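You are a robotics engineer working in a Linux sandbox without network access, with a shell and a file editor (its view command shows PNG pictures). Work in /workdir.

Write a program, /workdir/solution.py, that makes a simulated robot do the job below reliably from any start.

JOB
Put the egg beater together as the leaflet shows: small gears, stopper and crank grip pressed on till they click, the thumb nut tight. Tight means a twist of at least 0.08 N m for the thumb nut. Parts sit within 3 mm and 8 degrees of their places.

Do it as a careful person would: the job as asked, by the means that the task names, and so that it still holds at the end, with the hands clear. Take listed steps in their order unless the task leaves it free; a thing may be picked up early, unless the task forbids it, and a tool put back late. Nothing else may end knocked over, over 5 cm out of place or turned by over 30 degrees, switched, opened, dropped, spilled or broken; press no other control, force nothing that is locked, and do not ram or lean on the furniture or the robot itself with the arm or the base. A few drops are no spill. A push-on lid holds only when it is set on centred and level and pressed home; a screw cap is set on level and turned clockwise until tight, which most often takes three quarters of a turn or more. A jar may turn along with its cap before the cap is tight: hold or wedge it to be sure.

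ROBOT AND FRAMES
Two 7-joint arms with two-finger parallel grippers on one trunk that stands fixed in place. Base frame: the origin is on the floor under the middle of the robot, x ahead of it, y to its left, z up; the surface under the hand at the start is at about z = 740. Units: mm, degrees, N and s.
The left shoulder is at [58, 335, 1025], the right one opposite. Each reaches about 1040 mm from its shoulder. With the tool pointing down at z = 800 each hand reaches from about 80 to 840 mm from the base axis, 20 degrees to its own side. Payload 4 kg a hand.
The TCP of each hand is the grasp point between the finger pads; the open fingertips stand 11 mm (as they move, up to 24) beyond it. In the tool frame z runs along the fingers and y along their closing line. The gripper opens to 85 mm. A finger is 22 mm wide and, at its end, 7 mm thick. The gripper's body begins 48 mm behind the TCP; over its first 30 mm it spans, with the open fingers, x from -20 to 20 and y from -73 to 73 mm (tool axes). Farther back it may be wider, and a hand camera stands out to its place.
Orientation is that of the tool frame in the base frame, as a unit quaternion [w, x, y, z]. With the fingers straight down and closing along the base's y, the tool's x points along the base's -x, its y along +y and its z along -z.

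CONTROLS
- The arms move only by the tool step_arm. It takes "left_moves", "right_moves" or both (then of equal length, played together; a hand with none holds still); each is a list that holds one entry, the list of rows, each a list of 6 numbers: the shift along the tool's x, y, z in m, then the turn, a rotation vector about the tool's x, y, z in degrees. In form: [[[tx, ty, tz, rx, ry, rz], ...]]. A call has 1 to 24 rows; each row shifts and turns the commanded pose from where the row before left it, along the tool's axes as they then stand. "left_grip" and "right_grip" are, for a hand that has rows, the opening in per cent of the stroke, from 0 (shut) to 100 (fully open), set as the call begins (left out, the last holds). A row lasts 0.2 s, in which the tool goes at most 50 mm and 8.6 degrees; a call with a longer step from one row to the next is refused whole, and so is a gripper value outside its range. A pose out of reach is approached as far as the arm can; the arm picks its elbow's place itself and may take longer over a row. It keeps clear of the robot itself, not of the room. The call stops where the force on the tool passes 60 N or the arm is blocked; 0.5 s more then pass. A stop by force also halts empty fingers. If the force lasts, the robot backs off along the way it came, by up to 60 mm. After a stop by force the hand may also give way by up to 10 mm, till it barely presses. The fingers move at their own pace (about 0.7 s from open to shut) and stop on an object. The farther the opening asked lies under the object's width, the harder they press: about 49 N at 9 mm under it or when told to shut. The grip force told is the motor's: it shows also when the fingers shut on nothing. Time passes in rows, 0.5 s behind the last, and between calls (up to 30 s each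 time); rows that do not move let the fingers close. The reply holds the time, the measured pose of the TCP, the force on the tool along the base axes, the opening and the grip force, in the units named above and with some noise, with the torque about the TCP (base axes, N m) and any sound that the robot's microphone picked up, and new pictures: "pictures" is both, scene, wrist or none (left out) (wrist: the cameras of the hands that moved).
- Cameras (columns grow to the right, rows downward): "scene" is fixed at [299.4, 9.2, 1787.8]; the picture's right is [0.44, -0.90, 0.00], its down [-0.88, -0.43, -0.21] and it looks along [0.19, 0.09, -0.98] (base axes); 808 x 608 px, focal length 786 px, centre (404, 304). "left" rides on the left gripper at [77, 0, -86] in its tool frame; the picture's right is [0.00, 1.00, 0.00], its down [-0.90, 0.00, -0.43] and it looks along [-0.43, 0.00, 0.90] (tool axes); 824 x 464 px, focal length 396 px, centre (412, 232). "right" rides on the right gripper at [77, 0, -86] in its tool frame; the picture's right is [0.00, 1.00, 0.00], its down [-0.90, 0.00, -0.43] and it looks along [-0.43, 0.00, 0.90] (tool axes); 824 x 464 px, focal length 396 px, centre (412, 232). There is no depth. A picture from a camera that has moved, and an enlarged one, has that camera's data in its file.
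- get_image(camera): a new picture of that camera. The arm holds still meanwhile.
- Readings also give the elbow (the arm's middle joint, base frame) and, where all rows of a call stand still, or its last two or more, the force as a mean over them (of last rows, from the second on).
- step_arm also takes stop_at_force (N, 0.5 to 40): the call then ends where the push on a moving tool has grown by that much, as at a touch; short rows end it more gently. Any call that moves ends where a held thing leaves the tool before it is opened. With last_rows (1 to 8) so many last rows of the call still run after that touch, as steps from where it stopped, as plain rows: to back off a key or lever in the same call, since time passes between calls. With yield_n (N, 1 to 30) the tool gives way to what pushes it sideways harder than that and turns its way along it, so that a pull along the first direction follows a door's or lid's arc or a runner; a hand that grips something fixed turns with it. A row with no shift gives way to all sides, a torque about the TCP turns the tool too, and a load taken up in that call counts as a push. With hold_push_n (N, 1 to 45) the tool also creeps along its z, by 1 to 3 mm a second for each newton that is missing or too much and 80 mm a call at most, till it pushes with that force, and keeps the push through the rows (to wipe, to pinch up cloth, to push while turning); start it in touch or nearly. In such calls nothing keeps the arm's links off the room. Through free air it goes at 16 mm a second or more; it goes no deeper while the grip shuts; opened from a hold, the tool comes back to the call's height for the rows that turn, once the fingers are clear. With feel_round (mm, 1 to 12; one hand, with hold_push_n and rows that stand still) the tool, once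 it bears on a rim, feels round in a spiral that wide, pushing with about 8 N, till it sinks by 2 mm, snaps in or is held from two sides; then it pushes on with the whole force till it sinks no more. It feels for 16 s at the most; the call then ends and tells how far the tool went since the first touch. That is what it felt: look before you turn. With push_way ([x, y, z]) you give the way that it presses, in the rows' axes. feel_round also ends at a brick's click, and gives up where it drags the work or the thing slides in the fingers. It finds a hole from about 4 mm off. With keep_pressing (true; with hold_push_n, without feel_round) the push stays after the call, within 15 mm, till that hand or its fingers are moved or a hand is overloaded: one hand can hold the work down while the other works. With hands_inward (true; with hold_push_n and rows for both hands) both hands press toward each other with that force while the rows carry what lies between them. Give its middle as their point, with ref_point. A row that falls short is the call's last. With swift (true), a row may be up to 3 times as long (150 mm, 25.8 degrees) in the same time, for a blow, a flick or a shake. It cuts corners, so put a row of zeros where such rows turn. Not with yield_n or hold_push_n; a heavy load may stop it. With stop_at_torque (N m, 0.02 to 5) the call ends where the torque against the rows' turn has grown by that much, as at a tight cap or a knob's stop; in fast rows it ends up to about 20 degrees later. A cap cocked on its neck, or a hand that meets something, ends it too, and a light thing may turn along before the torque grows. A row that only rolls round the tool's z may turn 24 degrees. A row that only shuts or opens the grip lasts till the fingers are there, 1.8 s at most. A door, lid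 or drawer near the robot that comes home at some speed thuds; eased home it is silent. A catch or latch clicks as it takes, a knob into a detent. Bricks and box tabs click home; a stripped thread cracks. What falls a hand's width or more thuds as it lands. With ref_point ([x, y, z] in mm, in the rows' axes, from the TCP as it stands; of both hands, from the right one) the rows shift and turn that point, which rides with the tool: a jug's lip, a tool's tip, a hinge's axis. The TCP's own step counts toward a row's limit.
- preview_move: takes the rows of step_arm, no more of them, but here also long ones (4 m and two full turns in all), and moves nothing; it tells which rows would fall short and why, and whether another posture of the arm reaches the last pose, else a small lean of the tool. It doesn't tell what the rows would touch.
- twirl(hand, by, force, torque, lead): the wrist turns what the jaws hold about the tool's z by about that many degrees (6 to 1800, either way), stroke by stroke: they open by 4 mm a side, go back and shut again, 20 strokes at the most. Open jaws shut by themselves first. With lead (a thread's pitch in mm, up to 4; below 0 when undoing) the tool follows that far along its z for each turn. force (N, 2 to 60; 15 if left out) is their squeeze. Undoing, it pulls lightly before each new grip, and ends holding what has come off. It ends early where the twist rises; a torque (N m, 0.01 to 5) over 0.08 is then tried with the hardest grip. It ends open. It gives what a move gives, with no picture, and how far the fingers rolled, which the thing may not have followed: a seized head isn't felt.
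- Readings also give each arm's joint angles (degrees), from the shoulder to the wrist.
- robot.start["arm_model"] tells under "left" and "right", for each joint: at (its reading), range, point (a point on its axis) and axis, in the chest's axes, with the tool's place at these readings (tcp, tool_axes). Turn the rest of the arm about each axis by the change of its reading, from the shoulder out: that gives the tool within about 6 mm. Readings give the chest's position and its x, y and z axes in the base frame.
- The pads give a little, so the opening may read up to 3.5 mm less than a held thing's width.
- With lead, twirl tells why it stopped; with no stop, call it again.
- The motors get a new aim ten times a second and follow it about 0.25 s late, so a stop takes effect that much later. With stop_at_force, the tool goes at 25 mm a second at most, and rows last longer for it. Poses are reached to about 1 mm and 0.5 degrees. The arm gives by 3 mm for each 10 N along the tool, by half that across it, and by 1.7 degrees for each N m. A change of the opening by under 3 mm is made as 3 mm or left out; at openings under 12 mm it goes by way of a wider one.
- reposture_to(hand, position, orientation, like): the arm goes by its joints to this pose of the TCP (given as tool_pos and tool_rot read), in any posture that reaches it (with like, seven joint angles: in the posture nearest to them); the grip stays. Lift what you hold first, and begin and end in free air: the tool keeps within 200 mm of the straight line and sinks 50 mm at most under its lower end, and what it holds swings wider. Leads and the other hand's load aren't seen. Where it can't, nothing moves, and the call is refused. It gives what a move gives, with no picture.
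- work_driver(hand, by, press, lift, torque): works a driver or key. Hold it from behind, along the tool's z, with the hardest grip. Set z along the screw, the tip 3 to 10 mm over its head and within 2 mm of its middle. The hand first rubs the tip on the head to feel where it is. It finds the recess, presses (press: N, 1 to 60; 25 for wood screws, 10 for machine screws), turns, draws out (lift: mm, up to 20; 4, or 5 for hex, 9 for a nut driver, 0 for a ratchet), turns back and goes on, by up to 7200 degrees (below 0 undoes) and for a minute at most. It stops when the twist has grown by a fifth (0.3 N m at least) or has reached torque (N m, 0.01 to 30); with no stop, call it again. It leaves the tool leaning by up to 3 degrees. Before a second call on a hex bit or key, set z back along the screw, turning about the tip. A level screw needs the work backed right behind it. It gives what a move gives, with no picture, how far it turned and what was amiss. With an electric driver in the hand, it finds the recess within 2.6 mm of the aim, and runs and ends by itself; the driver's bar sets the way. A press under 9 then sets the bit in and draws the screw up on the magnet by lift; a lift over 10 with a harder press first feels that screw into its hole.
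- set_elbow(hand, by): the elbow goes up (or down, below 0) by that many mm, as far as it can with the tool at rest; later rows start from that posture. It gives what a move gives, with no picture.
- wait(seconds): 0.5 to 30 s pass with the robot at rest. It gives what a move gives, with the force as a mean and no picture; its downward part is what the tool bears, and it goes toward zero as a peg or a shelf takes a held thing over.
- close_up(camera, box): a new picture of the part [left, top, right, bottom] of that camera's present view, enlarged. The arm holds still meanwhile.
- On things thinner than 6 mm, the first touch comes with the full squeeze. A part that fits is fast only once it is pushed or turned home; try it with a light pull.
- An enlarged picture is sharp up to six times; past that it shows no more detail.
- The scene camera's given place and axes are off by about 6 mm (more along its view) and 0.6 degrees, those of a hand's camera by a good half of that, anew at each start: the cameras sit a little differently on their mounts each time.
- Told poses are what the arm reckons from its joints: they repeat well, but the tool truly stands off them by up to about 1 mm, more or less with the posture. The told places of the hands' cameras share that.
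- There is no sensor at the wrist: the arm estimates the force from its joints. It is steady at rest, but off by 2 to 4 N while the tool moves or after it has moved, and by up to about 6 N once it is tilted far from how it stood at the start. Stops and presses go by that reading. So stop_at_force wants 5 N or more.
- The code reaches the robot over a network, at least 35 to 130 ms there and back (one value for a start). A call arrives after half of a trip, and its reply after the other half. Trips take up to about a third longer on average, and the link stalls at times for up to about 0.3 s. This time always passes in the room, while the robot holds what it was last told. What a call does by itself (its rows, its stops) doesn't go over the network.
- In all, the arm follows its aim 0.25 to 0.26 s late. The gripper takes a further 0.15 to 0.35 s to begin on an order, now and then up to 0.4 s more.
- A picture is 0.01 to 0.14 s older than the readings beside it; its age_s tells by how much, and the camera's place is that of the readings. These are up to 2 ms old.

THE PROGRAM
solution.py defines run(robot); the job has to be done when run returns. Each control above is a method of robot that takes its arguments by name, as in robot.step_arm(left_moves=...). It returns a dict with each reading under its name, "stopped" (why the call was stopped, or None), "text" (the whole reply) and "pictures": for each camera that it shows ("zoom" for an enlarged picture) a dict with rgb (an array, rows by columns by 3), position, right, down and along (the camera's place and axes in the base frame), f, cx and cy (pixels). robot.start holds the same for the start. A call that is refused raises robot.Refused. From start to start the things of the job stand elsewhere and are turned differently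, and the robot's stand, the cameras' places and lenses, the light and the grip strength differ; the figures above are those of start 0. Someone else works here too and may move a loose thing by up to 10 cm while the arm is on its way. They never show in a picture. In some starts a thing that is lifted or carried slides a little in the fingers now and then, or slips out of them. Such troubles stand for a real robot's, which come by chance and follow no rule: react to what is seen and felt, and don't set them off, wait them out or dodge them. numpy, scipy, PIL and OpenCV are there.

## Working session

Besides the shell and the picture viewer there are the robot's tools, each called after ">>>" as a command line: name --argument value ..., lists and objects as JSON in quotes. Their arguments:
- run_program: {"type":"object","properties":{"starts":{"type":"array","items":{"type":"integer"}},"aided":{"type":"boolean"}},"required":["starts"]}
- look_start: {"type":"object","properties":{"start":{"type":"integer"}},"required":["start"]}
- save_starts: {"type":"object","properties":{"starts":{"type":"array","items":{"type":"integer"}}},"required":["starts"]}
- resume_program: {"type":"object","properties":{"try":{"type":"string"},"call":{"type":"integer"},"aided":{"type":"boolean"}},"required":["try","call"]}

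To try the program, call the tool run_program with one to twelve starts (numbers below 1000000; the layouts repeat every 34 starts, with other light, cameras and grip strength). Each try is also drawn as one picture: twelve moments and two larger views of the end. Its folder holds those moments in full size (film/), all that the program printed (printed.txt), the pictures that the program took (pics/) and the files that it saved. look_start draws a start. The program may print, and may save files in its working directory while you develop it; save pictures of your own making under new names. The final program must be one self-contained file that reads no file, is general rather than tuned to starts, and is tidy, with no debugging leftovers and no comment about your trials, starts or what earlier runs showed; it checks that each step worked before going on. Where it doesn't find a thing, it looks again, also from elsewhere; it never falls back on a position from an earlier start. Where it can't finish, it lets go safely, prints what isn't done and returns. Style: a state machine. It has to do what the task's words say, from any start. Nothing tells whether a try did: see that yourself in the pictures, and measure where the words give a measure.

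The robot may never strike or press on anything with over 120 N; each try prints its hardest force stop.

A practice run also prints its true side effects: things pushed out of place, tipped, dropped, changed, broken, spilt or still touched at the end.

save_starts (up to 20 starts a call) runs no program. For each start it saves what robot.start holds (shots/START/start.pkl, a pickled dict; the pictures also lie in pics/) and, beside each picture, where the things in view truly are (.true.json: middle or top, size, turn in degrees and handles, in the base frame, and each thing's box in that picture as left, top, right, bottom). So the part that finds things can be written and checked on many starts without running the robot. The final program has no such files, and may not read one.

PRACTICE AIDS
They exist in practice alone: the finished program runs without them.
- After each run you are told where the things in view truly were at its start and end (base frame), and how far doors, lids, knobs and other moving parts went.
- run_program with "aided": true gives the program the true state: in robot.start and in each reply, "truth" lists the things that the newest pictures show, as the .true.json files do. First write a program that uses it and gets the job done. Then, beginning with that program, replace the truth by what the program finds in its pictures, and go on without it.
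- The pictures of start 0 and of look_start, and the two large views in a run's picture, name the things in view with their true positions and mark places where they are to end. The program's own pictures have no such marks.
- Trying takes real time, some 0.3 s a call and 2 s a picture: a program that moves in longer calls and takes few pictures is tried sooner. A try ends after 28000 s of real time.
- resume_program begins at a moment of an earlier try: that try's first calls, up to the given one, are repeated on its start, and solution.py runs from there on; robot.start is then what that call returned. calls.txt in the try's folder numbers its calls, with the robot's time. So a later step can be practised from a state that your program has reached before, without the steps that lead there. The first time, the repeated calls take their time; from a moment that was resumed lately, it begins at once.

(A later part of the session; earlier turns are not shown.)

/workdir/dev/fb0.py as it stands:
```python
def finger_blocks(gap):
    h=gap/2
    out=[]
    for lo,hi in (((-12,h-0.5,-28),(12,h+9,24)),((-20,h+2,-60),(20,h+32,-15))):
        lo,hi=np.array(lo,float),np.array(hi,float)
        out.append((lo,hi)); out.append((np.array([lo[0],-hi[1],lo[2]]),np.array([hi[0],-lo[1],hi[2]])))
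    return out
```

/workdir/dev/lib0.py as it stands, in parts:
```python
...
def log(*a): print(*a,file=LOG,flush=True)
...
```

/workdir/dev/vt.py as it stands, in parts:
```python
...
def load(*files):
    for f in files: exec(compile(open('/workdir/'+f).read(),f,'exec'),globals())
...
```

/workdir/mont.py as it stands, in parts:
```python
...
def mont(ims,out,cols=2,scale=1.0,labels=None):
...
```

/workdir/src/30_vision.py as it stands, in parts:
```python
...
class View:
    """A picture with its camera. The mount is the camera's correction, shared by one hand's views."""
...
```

View /workdir/v/m0.png

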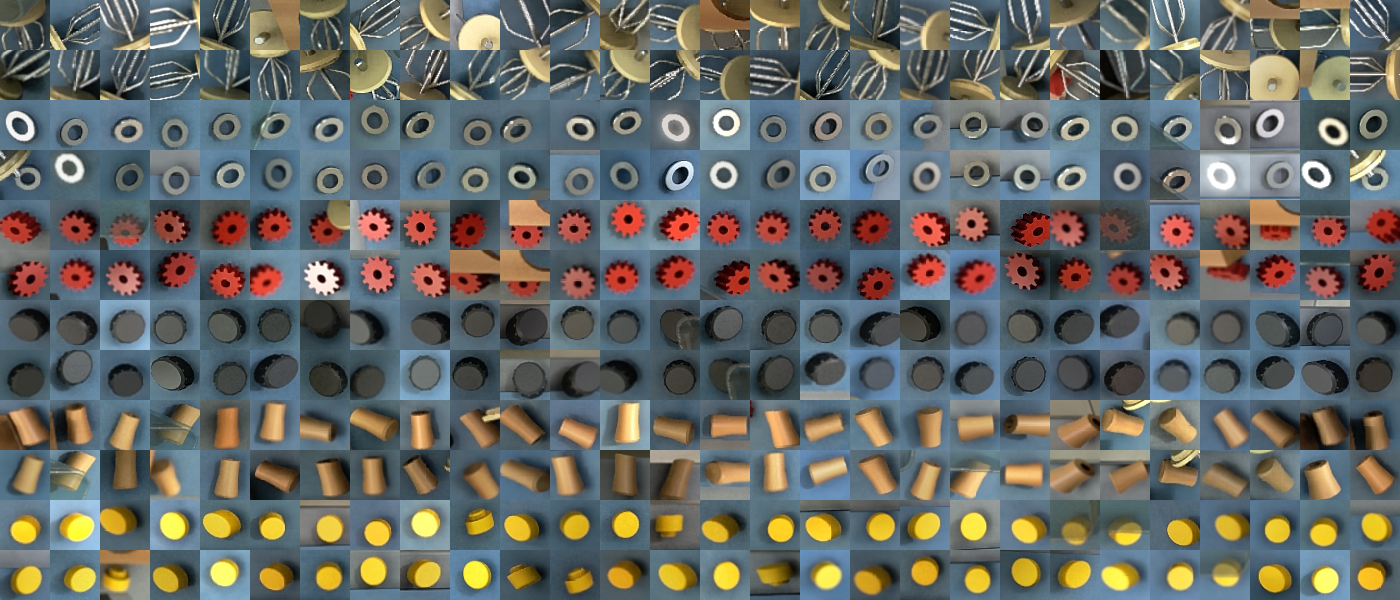

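```bash
cd /workdir; cat > /tmp/a.py <<'E'
exec(open('/workdir/dev/vt.py').read())
import json,collections,warnings; warnings.simplefilter('ignore')
load('src/10_geometry.py','src/20_shapes.py','src/30_vision.py','dev/fb0.py','dev/shapes0.py')
mats=[];ims=[];lab=[]
def truth(s):
    T={}
    for c in ['scene','left','right']:
        for x in json.load(open(f'shots/{s}/pics/000_{c}.true.json'))['things']: T[(x['name'],tuple(x['centre']))]=x
    return T
for s in range(68):
    st=pickle.load(open(f'shots/{s}/start.pkl','rb'))
    if s>=34:
        a,b=truth(s),truth(s-34); d=[k for k in a if k not in b and not k[0].startswith(('egg','red'))]
        if d: print(s,d,[k for k in b if k not in a and not k[0].startswith(('egg','red'))])
    for h in('left','right'):
        v=View(st['pictures'][h])
        L=np.log(v.rgb.astype(float)+8); a,b=L[...,0]-L[...,1],L[...,2]-L[...,1]
        m=(b-a>0.25)&(v.rgb.sum(2)>120)
        mats.append((np.median(a[m]),np.median(b[m]),np.median(v.rgb[...,1][m]),m.mean(),s))
        ims.append(v.rgb);lab.append(f'{s}{h}')
mats=np.array(mats); print(np.nanpercentile(mats,[0,5,50,95,100],axis=0))
o=list(np.argsort(mats[:,3])[:4])+[np.nanargmax(mats[:,0]),np.nanargmin(mats[:,1]),np.nanargmin(mats[:,2]),np.nanargmax(mats[:,2]),np.nanargmin(mats[:,0])]
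mont([ims[i] for i in o],'v/m0.png',3,.6,[lab[i] for i in o])
E
python3 /tmp/a.py
```

```text
36 [('whisk head', (594.0, -59.0, 767.0)), ('small gear', (401.0, -41.0, 754.0)), ('thumb nut', (500.0, -78.0, 756.0))] [('whisk head', (594.0, -60.0, 767.0)), ('small gear', (401.0, -42.0, 754.0)), ('thumb nut', (500.0, -79.0, 756.0))]
41 [('gear deck', (672.0, 294.0, 774.0)), ('crank grip', (490.0, -127.0, 758.0))] [('gear deck', (673.0, 294.0, 774.0)), ('crank grip', (490.0, -128.0, 758.0))]
42 [('small gear', (353.0, -228.0, 754.0)), ('filler stopper', (541.0, -127.0, 757.0))] [('small gear', (352.0, -228.0, 754.0)), ('filler stopper', (541.0, -128.0, 757.0))]
43 [('gear deck', (604.0, 349.0, 774.0)), ('crank wheel', (376.0, 309.0, 764.0)), ('steel collar', (592.0, 240.0, 751.0)), ('crank grip', (544.0, -199.0, 758.0))] [('gear deck', (605.0, 349.0, 774.0)), ('crank wheel', (376.0, 308.0, 764.0)), ('steel collar', (593.0, 240.0, 751.0)), ('crank grip', (544.0, -200.0, 758.0))]
44 [('gear deck', (562.0, 290.0, 774.0)), ('whisk head', (517.0, -235.0, 785.0))] [('gear deck', (562.0, 289.0, 774.0)), ('whisk head', (516.0, -235.0, 785.0))]
45 [('beater tub', (746.0, -99.0, 788.0)), ('whisk head', (578.0, -88.0, 767.0)), ('crank wheel', (527.0, 204.0, 764.0)), ('small gear', (744.0, -454.0, 754.0)), ('small gear', (785.0, -339.0, 752.0)), ('thumb nut', (564.0, -345.0, 756.0))] [('beater tub', (746.0, -98.0, 788.0)), ('whisk head', (578.0, -87.0, 767.0)), ('crank wheel', (526.0, 204.0, 764.0)), ('small gear', (744.0, -453.0, 754.0)), ('small gear', (785.0, -338.0, 752.0)), ('thumb nut', (564.0, -344.0, 756.0)), ('whisk stand', (709.0, -324.0, 782.0))]
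46 [('crank wheel', (507.0, 285.0, 764.0)), ('steel collar', (401.0, 208.0, 751.0)), ('small gear', (496.0, -246.0, 754.0))] [('crank wheel', (507.0, 284.0, 764.0)), ('steel collar', (401.0, 207.0, 751.0)), ('small gear', (495.0, -246.0, 754.0))]
47 [('whisk head', (735.0, -324.0, 759.0)), ('steel collar', (445.0, 102.0, 751.0)), ('small gear', (691.0, 133.0, 754.0)), ('filler stopper', (455.0, -214.0, 757.0))] [('whisk head', (735.0, -325.0, 759.0)), ('steel collar', (445.0, 101.0, 751.0)), ('small gear', (692.0, 132.0, 754.0)), ('filler stopper', (455.0, -215.0, 757.0))]
49 [('beater tub', (583.0, 109.0, 788.0)), ('gear deck', (631.0, 347.0, 774.0)), ('whisk head', (518.0, -109.0, 767.0)), ('crank wheel', (487.0, 409.0, 764.0)), ('small gear', (730.0, -155.0, 754.0))] [('beater tub', (584.0, 109.0, 788.0)), ('gear deck', (631.0, 346.0, 774.0)), ('whisk head', (517.0, -109.0, 767.0)), ('crank wheel', (487.0, 408.0, 764.0)), ('small gear', (730.0, -156.0, 754.0))]
50 [('small gear', (604.0, 21.0, 754.0)), ('small gear', (636.0, -450.0, 754.0)), ('thumb nut', (559.0, -400.0, 756.0)), ('crank grip', (540.0, -62.0, 758.0))] [('small gear', (605.0, 21.0, 754.0)), ('small gear', (635.0, -451.0, 754.0)), ('thumb nut', (558.0, -400.0, 756.0)), ('crank grip', (540.0, -63.0, 758.0))]
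54 [('whisk head', (525.0, -437.0, 767.0)), ('steel collar', (513.0, 254.0, 751.0)), ('small gear', (507.0, -174.0, 754.0)), ('filler stopper', (524.0, -350.0, 757.0)), ('whisk stand', (661.0, -344.0, 782.0))] [('whisk head', (524.0, -437.0, 767.0)), ('steel collar', (513.0, 253.0, 751.0)), ('small gear', (507.0, -175.0, 754.0)), ('filler stopper', (524.0, -351.0, 757.0)), ('whisk stand', (661.0, -345.0, 782.0))]
55 [('steel collar', (375.0, 211.0, 751.0)), ('whisk stand', (610.0, -277.0, 782.0))] [('steel collar', (375.0, 212.0, 751.0)), ('whisk stand', (611.0, -276.0, 782.0))]
56 [('whisk head', (748.0, 98.0, 767.0)), ('small gear', (750.0, -329.0, 752.0)), ('small gear', (764.0, -75.0, 754.0))] [('whisk head', (748.0, 97.0, 767.0)), ('small gear', (749.0, -329.0, 752.0)), ('small gear', (764.0, -76.0, 754.0))]
57 [('crank wheel', (361.0, 201.0, 764.0)), ('small gear', (327.0, -154.0, 751.0))] [('crank wheel', (361.0, 200.0, 764.0)), ('small gear', (327.0, -155.0, 751.0))]
58 [('gear deck', (582.0, 269.0, 774.0)), ('whisk head', (474.0, -116.0, 767.0)), ('crank grip', (346.0, -200.0, 758.0))] [('gear deck', (582.0, 268.0, 774.0)), ('whisk head', (474.0, -117.0, 767.0)), ('crank grip', (346.0, -201.0, 758.0))]
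59 [('whisk head', (526.0, -461.0, 763.0)), ('filler stopper', (694.0, -303.0, 751.0))] [('whisk head', (527.0, -460.0, 763.0)), ('filler stopper', (694.0, -302.0, 751.0))]
61 [('crank wheel', (476.0, 269.0, 764.0)), ('small gear', (760.0, 10.0, 754.0)), ('crank grip', (408.0, -208.0, 750.0)), ('whisk stand', (710.0, -277.0, 782.0))] [('crank wheel', (476.0, 268.0, 764.0)), ('small gear', (760.0, 9.0, 754.0)), ('crank grip', (408.0, -209.0, 750.0)), ('whisk stand', (710.0, -278.0, 782.0))]
63 [('beater tub', (523.0, 55.0, 788.0)), ('whisk head', (366.0, -49.0, 767.0)), ('whisk head', (397.0, -231.0, 767.0)), ('crank wheel', (314.0, 313.0, 761.0)), ('small gear', (662.0, -166.0, 753.0)), ('filler stopper', (608.0, 96.0, 757.0))] [('beater tub', (523.0, 54.0, 788.0)), ('whisk head', (366.0, -50.0, 767.0)), ('whisk head', (397.0, -232.0, 767.0)), ('crank wheel', (315.0, 313.0, 761.0)), ('small gear', (661.0, -167.0, 753.0)), ('filler stopper', (608.0, 95.0, 757.0))]
65 [('small gear', (520.0, 19.0, 754.0))] [('small gear', (520.0, 18.0, 754.0))]
[[ -0.35   0.07  88.     0.     0.  ]
 [ -0.31   0.09  98.7    0.19   3.  ]
 [ -0.24   0.14 119.     0.3   33.5 ]
 [ -0.2    0.2  145.3    0.38  64.  ]
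 [ -0.15   0.24 185.     0.41  67.  ]]
```

View /workdir/v/m0.png

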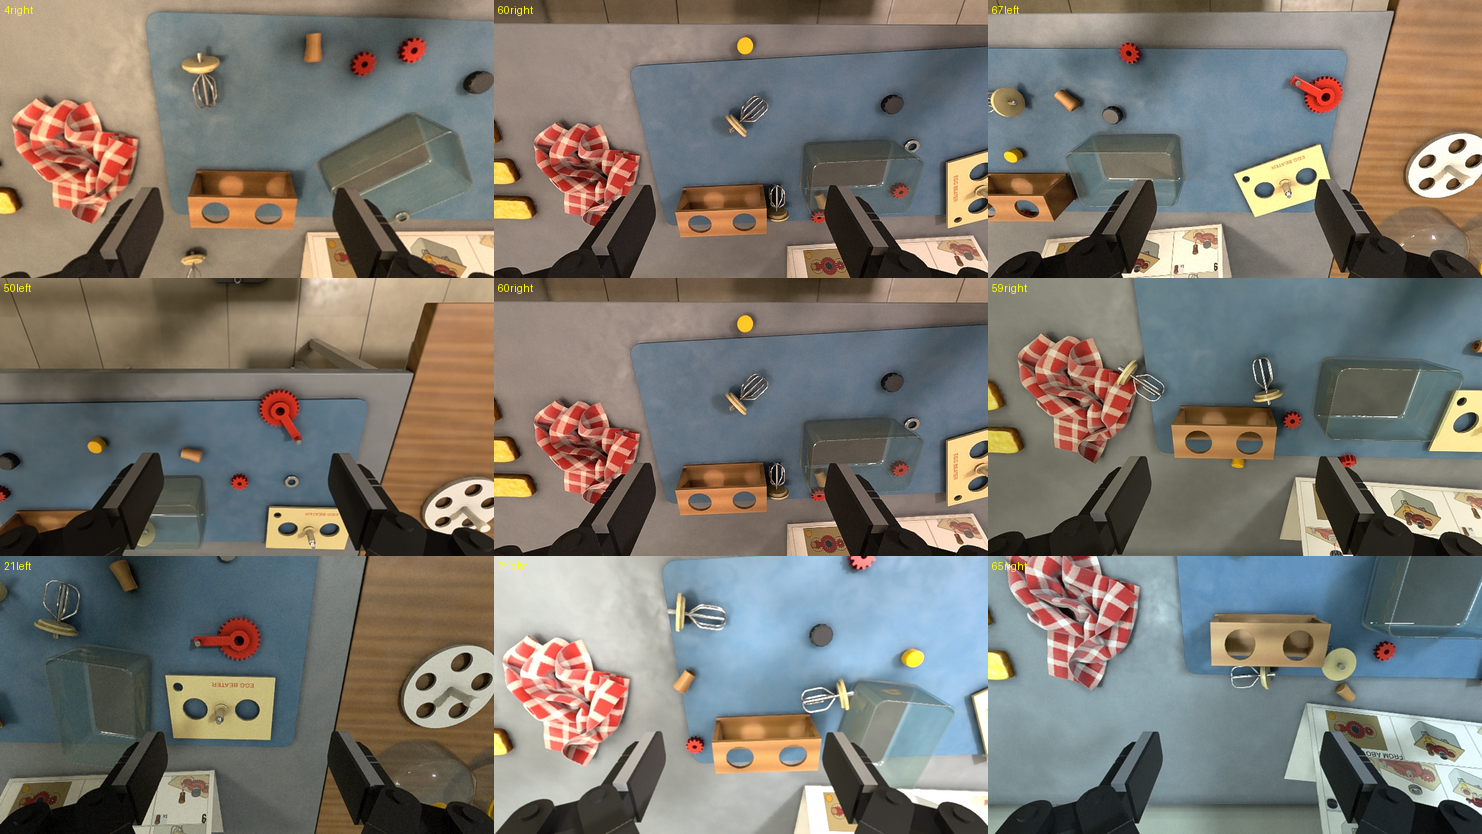

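```bash
cd /workdir; ls; wc -l src/* dev/*
```

```text
dev
lay.py
mont.py
pics
runs
shots
solution.py
src
start0
v
  102 src/10_geometry.py
  113 src/20_shapes.py
  174 src/30_vision.py
    9 dev/e1.py
   17 dev/e2.py
   26 dev/e3.py
    7 dev/fb0.py
   58 dev/lib0.py
   51 dev/shapes0.py
   44 dev/vt.py
  601 total
```

```bash
cd /workdir; cat src/10_geometry.py src/20_shapes.py
```

```text
import math

import cv2
import numpy as np
from scipy.spatial.transform import Rotation

# ---------------------------------------------------------------------------
# Geometry (mm and degrees)
# ---------------------------------------------------------------------------

UP = np.array([0.0, 0.0, 1.0])


def unit(v):
    v = np.asarray(v, float)
    return v / np.maximum(np.linalg.norm(v, axis=-1, keepdims=True), 1e-12)


def turn(axis, degrees):
    """Rotation matrix about an axis."""
    return Rotation.from_rotvec(unit(axis) * math.radians(degrees)).as_matrix()


def heading(degrees):
    return np.array([math.cos(math.radians(degrees)), math.sin(math.radians(degrees)), 0.0])


def bearing(v):
    return math.degrees(math.atan2(v[1], v[0]))


def angle_between(a, b):
    return math.degrees(math.acos(np.clip(unit(a) @ unit(b), -1.0, 1.0)))


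def wrap(degrees, period=360.0):
    return (degrees + period / 2) % period - period / 2


def frame(z, x_hint=(1.0, 0.0, 0.0)):
    """Rotation matrix with this z axis and its x axis as near to the hint as can be."""
    z = unit(z)
    y = np.cross(z, x_hint)
    if np.linalg.norm(y) < 1e-6:
        y = np.cross(z, (0.3, 1.0, 0.2))
    y = unit(y)
    return np.column_stack([np.cross(y, z), y, z])


class Pose:
    """A rigid placement: position p and rotation R."""

    def __init__(self, p=(0.0, 0.0, 0.0), R=None):
        self.p = np.array(p, float)
        self.R = np.eye(3) if R is None else np.array(R, float)

    def __matmul__(self, other):
        return Pose(self.p + self.R @ other.p, self.R @ other.R)

    def inverse(self):
        return Pose(-self.R.T @ self.p, self.R.T)

    def apply(self, points):
        return np.asarray(points, float) @ self.R.T + self.p

    def local(self, points):
        return (np.asarray(points, float) - self.p) @ self.R

    def shifted(self, offset):
        return Pose(self.p + offset, self.R)

    def raised(self, mm):
        return self.shifted(UP * mm)

    def nudged(self, step):
        """Shifted by step[:3] and turned about its own origin by the rotation vector step[3:]."""
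        return Pose(self.p + step[:3], Rotation.from_rotvec(step[3:]).as_matrix() @ self.R)

    def spun(self, degrees):
        return Pose(self.p, self.R @ turn(UP, degrees))

    def towards(self, other, share):
        vector = Rotation.from_matrix(other.R @ self.R.T).as_rotvec()
        return self.nudged(share * np.concatenate([other.p - self.p, vector]))

    def distance(self, other):
        return float(np.linalg.norm(other.p - self.p))

    def angle(self, other):
        return math.degrees(Rotation.from_matrix(other.R @ self.R.T).magnitude())

    @property
    def axis(self):
        return self.R[:, 2]

    @property
    def tilt(self):
        return angle_between(self.axis, UP)

    @property
    def yaw(self):
        return bearing(self.R[:, 0])


# ---------------------------------------------------------------------------
# Shapes: the edges that a camera sees of a thing, and the solid that hides them
# ---------------------------------------------------------------------------

class Shape:
    """A thing's model in its own frame, z along its axis."""

    SIGHT_STEPS = np.concatenate([[0.8, 1.5], np.arange(2.5, 30, 1.5), np.arange(30, 90, 3.0)])

    def __init__(self, spin_period=0.0):
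        self.spin_period = spin_period
        self.points = np.zeros((0, 3))
        self.tangents = np.zeros((0, 3))
        self.cones = []
        self.solids = []
        self.hollows = []

    def add_edges(self, points, tangents):
        self.points = np.vstack([self.points, points])
        self.tangents = np.vstack([self.tangents, unit(tangents)])

    def circle(self, radius, z, at=(0.0, 0.0), count=40):
        a = (np.arange(count) + 0.5) * 2 * np.pi / count
        c, s, one = np.cos(a), np.sin(a), np.ones(count)
        self.add_edges(np.column_stack([at[0] + radius * c, at[1] + radius * s, z * one]),
                       np.column_stack([-s, c, 0 * one]))

    def line(self, a, b, count):
        a, b = np.array(a, float), np.array(b, float)
        share = (np.arange(count)[:, None] + 0.5) / count
        self.add_edges(a + share * (b - a), np.tile(b - a, (count, 1)))

    def outline(self, corners, z, count):
        for a, b in zip(corners, np.roll(corners, -1, axis=0)):
            self.line((*a, z), (*b, z), count)

    def lathe(self, profile, at=(0.0, 0.0), count=40, rims=None, flank=5):
        """A turned solid from (radius, z) pairs in rising z; rims picks the pairs that show as edges."""
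        profile = np.array(profile, float)
        for radius, z in profile if rims is None else profile[list(rims)]:
            self.circle(radius, z, at, count)
        for (r0, z0), (r1, z1) in zip(profile, profile[1:]):
            if z1 - z0 > 2.6:
                self.cones += [(*at, r0 + s * (r1 - r0), z0 + s * (z1 - z0), (r1 - r0) / (z1 - z0))
                               for s in (np.arange(flank) + 0.5) / flank]
        heights = profile[:, 1] + 1e-6 * np.arange(len(profile))
        self.solids.append(lambda q: np.hypot(q[..., 0] - at[0], q[..., 1] - at[1])
                           < np.interp(q[..., 2], heights, profile[:, 0], 0.0, 0.0) - 0.1)

    def block(self, low, high):
        low, high = np.array(low) + 0.1, np.array(high) - 0.1
        self.solids.append(lambda q: np.all((q > low) & (q < high), axis=-1))

    def bore(self, radius, z0, z1, at=(0.0, 0.0), count=24, mouths=(0, 1)):
        for mouth in mouths:
            self.circle(radius, (z0, z1)[mouth], at, count)
        self.hollows.append(lambda q: (np.hypot(q[..., 0] - at[0], q[..., 1] - at[1]) < radius + 0.1)
                            & (q[..., 2] > z0 - 0.2) & (q[..., 2] < z1 + 0.2))

    def cog(self, teeth, root, tip, root_width, tip_width, height):
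        """A spur gear with a tooth along x."""
        half = np.array([math.asin(root_width / 2 / root), math.asin(tip_width / 2 / tip)])
        angles = np.array([-half[0], -half[1], half[1], half[0]])
        radii = np.array([root, tip, tip, root])
        pitch = 2 * np.pi / teeth
        corners = np.array([(r * math.cos(a + k * pitch), r * math.sin(a + k * pitch))
                            for k in range(teeth) for a, r in zip(angles, radii)])
        self.outline(corners, height, 1)
        self.outline(corners, 0.0, 1)
        for corner in np.vstack([corners[1::4], corners[2::4]]):
            self.line((*corner, 0.0), (*corner, height), 1)

        def solid(q):
            a = (np.arctan2(q[..., 1], q[..., 0]) + pitch / 2) % pitch - pitch / 2
            return ((np.hypot(q[..., 0], q[..., 1]) < np.interp(a, angles, radii) - 0.2)
                    & (q[..., 2] > 0.1) & (q[..., 2] < height - 0.1))
        self.solids.append(solid)

    def contains(self, q):
        inside = np.zeros(q.shape[:-1], bool)
        for solid in self.solids:
            inside |= solid(q)
        for hollow in self.hollows:
            inside &= ~hollow(q)
        return inside

    def hides(self, points, eye):
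        rays = unit(eye - points)
        return self.contains(points[:, None] + self.SIGHT_STEPS[:, None] * rays[:, None]).any(axis=1)

    def edges(self, eye):
        """Creases and the limbs of round flanks for an eye there, and which of them exist."""
        if not self.cones:
            return self.points, self.tangents, np.ones(len(self.points), bool)
        x, y, radius, z, slope = np.tile(np.array(self.cones), (2, 1)).T
        side = np.repeat([1.0, -1.0], len(self.cones))
        cosine = (radius + slope * (eye[2] - z)) / np.maximum(np.hypot(eye[0] - x, eye[1] - y), 1e-6)
        a = np.arctan2(eye[1] - y, eye[0] - x) + side * np.arccos(np.clip(cosine, -1, 1))
        limbs = np.column_stack([x + radius * np.cos(a), y + radius * np.sin(a), z])
        along = unit(np.column_stack([slope * np.cos(a), slope * np.sin(a), np.ones(len(a))]))
        return (np.vstack([self.points, limbs]), np.vstack([self.tangents, along]),
                np.concatenate([np.ones(len(self.points), bool), np.abs(cosine) < 0.9]))

    def contour(self, eye):
        points, tangents, exist = self.edges(eye)
        seen = exist & ~self.hides(points, eye)
        return points[seen], tangents[seen]


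def rectangle(half_x, half_y):
    return np.array([(half_x, half_y), (-half_x, half_y), (-half_x, -half_y), (half_x, -half_y)])
```

```bash
cd /workdir; cat src/30_vision.py; cat dev/fb0.py
```

```text
# ---------------------------------------------------------------------------
# Pictures, and fitting shapes to the edges in them
# ---------------------------------------------------------------------------

class View:
    """A picture with its camera. The mount is the camera's correction, shared by one hand's views."""

    def __init__(self, picture, mount=None, tool=None, gap=85.0):
        self.rgb = np.ascontiguousarray(picture["rgb"])
        axes = np.column_stack([picture["right"], picture["down"], picture["along"]])
        self.told = Pose(picture["position"], Rotation.from_matrix(axes).as_matrix())
        self.f = float(picture["f"])
        self.centre = np.array([picture["cx"], picture["cy"]], float) - 0.5
        self.size = np.array(self.rgb.shape[1::-1])
        self.mount = mount or Pose()
        self.tool, self.gap = tool, gap
        self.levels = []

    @property
    def camera(self):
        return self.told @ self.mount

    def project(self, points):
        q = self.camera.local(points)
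        return self.centre + self.f * q[..., :2] / np.maximum(q[..., 2:], 1.0)

    def rays(self, pixels):
        flat = (np.asarray(pixels, float) - self.centre) / self.f
        return unit(np.concatenate([flat, np.ones_like(flat[..., :1])], axis=-1) @ self.camera.R.T)

    def on_level(self, pixels, z):
        """Where the pixels' rays meet the level plane at height z."""
        rays, eye = self.rays(pixels), self.camera.p
        return eye + rays * (z - eye[2]) / np.minimum(rays[..., 2:], -1e-3)

    def scale(self, point):
        """Pixels per mm at a point."""
        return self.f / np.maximum(self.camera.local(point)[..., 2], 1.0)

    def frames(self, points, border=3.0):
        pixels = self.project(points)
        return np.all((pixels > border) & (pixels < self.size - 1 - border), axis=-1)

    def fingers_hide(self, points):
        """Whether the camera's own fingers are in the way of each point."""
        hidden = np.zeros(len(points), bool)
        if self.tool is None:
            return hidden
        eye, q = self.tool.local(self.camera.p), self.tool.local(points)
        ray = q - eye
        ray[np.abs(ray) < 1e-9] = 1e-9
        for low, high in finger_blocks(self.gap):
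            a, b = (low - eye) / ray, (high - eye) / ray
            enter, leave = np.minimum(a, b).max(axis=1), np.maximum(a, b).min(axis=1)
            hidden |= (enter < leave) & (enter < 1.0) & (leave > 0.0)
        return hidden

    def level(self, n):
        """The picture at 1 / 2**n of its size, on a scale that evens out light and shade."""
        if not self.levels:
            self.levels.append(cv2.GaussianBlur(np.log(self.rgb.astype(np.float32) + 30.0), (0, 0), 0.8))
        while len(self.levels) <= n:
            self.levels.append(cv2.pyrDown(self.levels[-1]))
        return self.levels[n]

    def search(self, pixels, normals, reach):
        """Offset (px) and strength of the most fitting edge along each normal, within reach (px)."""
        n = int(np.clip(math.ceil(math.log2(max(reach, 1.0) / 9.0)), 0, 4))
        span = int(max(3, math.ceil(reach / 2 ** n)))
        steps = np.arange(-span - 2, span + 3, dtype=np.float32)
        across = np.array([-2.0, -1.0, 0.0, 1.0, 2.0])
        tangents = normals[:, ::-1] * [1, -1]
        grid = (pixels[:, None, None] / 2 ** n + steps[:, None, None] * normals[:, None, None]
                + across[:, None] * tangents[:, None, None]).astype(np.float32)
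        strips = cv2.remap(self.level(n), grid.reshape(len(pixels), -1, 2), None, cv2.INTER_LINEAR,
                           borderMode=cv2.BORDER_REPLICATE)
        profile = strips.reshape(len(pixels), len(steps), len(across), 3).mean(axis=2)
        change = profile[:, 2:] - profile[:, :-2]
        grey = change.mean(axis=2, keepdims=True)
        slope = np.sqrt(grey[..., 0] ** 2 + 2.0 * ((change - grey) ** 2).sum(axis=2))
        before, here, after = slope[:, :-2], slope[:, 1:-1], slope[:, 2:]
        merit = np.where((here >= before) & (here > after), here / (here + 0.15), 0.0)
        merit *= np.exp(-0.5 * (steps[2:-2] / (0.7 * span)) ** 2)
        rows, best = np.arange(len(pixels)), merit.argmax(axis=1)
        a, b, c = before[rows, best], here[rows, best], after[rows, best]
        fine = np.clip(0.5 * (a - c) / np.minimum(a - 2 * b + c, -1e-6), -0.5, 0.5)
        return (steps[2:-2][best] + fine) * 2 ** n, np.where(merit[rows, best] > 0, b, 0.0)


class Matches:
    """A shape's visible edge points in one view, with how far off (mm) the picture's edges lie."""

    FAINT = 0.03

    def __init__(self, view, shape, pose, reach, screens=()):
        camera = view.camera
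        points, tangents = shape.contour(pose.local(camera.p))
        points, tangents = pose.apply(points), tangents @ pose.R.T
        planes = np.cross(unit(points - camera.p), tangents)
        keep = view.frames(points) & ~view.fingers_hide(points) & (np.linalg.norm(planes, axis=1) > 0.2)
        for other, place in screens:
            keep &= ~other.hides(place.local(points), place.local(camera.p))
        self.points, self.normals = points[keep], unit(planes[keep])
        self.offsets = self.strengths = np.zeros(0)
        self.pixel = 1.0
        if keep.any():
            flat = (self.normals @ camera.R)[:, :2]
            stretch = view.scale(self.points) / np.linalg.norm(flat, axis=1)
            self.pixel = 1.0 / float(np.median(stretch))
            found, self.strengths = view.search(view.project(self.points), unit(flat), reach / self.pixel)
            self.offsets = found / stretch
        self.reach = max(reach, 3.0 * self.pixel)

    def weights(self, left=None):
        left = self.offsets if left is None else left
        return (self.strengths / (self.strengths + 3 * self.FAINT) * (self.strengths > self.FAINT / 2)
                / (1.0 + (left / (0.3 * self.reach)) ** 2) ** 2)

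    def hits(self, tolerance):
        return (np.abs(self.offsets) < max(tolerance, 1.2 * self.pixel)) & (self.strengths > self.FAINT)


def motion_rows(points, normals, origin):
    """How the edge offsets answer a shift, and a turn about origin."""
    return np.hstack([normals, np.cross(points - origin, normals)])


def fit(shape, pose, views, reaches=(3.0, 2.0, 1.2, 0.7, 0.4, 0.4), level=False, screens=()):
    """Move a shape onto the pictures' edges. With level it keeps its height and its tilt."""
    damping = np.array([0.05, 0.05, 0.02, 5.0, 5.0, 5.0])
    if level:
        damping[2:5] = 1e9
    for reach in reaches:
        found = [Matches(view, shape, pose, reach, screens) for view in views]
        if sum(len(m.points) for m in found) < 12:
            break
        rows = [motion_rows(m.points, m.normals, pose.p) for m in found]
        stacked, offsets = np.vstack(rows), np.concatenate([m.offsets for m in found])
        step = np.zeros(6)
        for _ in range(3):
            w = np.concatenate([m.weights(m.offsets - r @ step) for m, r in zip(found, rows)])
            step = np.linalg.solve((stacked.T * w) @ stacked + np.diag(damping), (stacked.T * w) @ offsets)
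        pose = pose.nudged(step)
    return pose


def agreement(shape, pose, views, tolerance=0.2, screens=()):
    """The share of the shape's visible edges that the pictures bear out."""
    hits = np.concatenate([Matches(view, shape, pose, 3 * tolerance, screens).hits(tolerance)
                           for view in views])
    return float(hits.sum()) / max(len(hits), 30)


def calibrate(shape, pose, views, reaches=(4.0, 3.0, 2.0, 1.5, 1.0, 1.0, 0.7, 0.7, 0.7)):
    """Correct the mount that these views share, from one thing seen from several sides."""
    mount = views[0].mount
    damping = np.array([0.01, 0.01, 0.01, 1.0, 1.0, 1.0, 0.05, 0.05, 0.05, 2e3, 2e3, 2e3])
    for reach in reaches:
        found = [Matches(view, shape, pose, reach) for view in views]
        rows = []
        for view, m in zip(views, found):
            camera = view.camera
            own = motion_rows(view.told.local(m.points), m.normals @ view.told.R, view.told.local(camera.p))
            rows.append(np.hstack([motion_rows(m.points, m.normals, pose.p), -own]))
        stacked, offsets = np.vstack(rows), np.concatenate([m.offsets for m in found])
        step = np.zeros(12)
        for _ in range(3):
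            w = np.concatenate([m.weights(m.offsets - r @ step) for m, r in zip(found, rows)])
            step = np.linalg.solve((stacked.T * w) @ stacked + np.diag(damping), (stacked.T * w) @ offsets)
        pose, better = pose.nudged(step[:6]), mount.nudged(step[6:])
        mount.p, mount.R = better.p, better.R
    return pose
def finger_blocks(gap):
    h=gap/2
    out=[]
    for lo,hi in (((-12,h-0.5,-28),(12,h+9,24)),((-20,h+2,-60),(20,h+32,-15))):
        lo,hi=np.array(lo,float),np.array(hi,float)
        out.append((lo,hi)); out.append((np.array([lo[0],-hi[1],lo[2]]),np.array([hi[0],-lo[1],hi[2]])))
    return out
```

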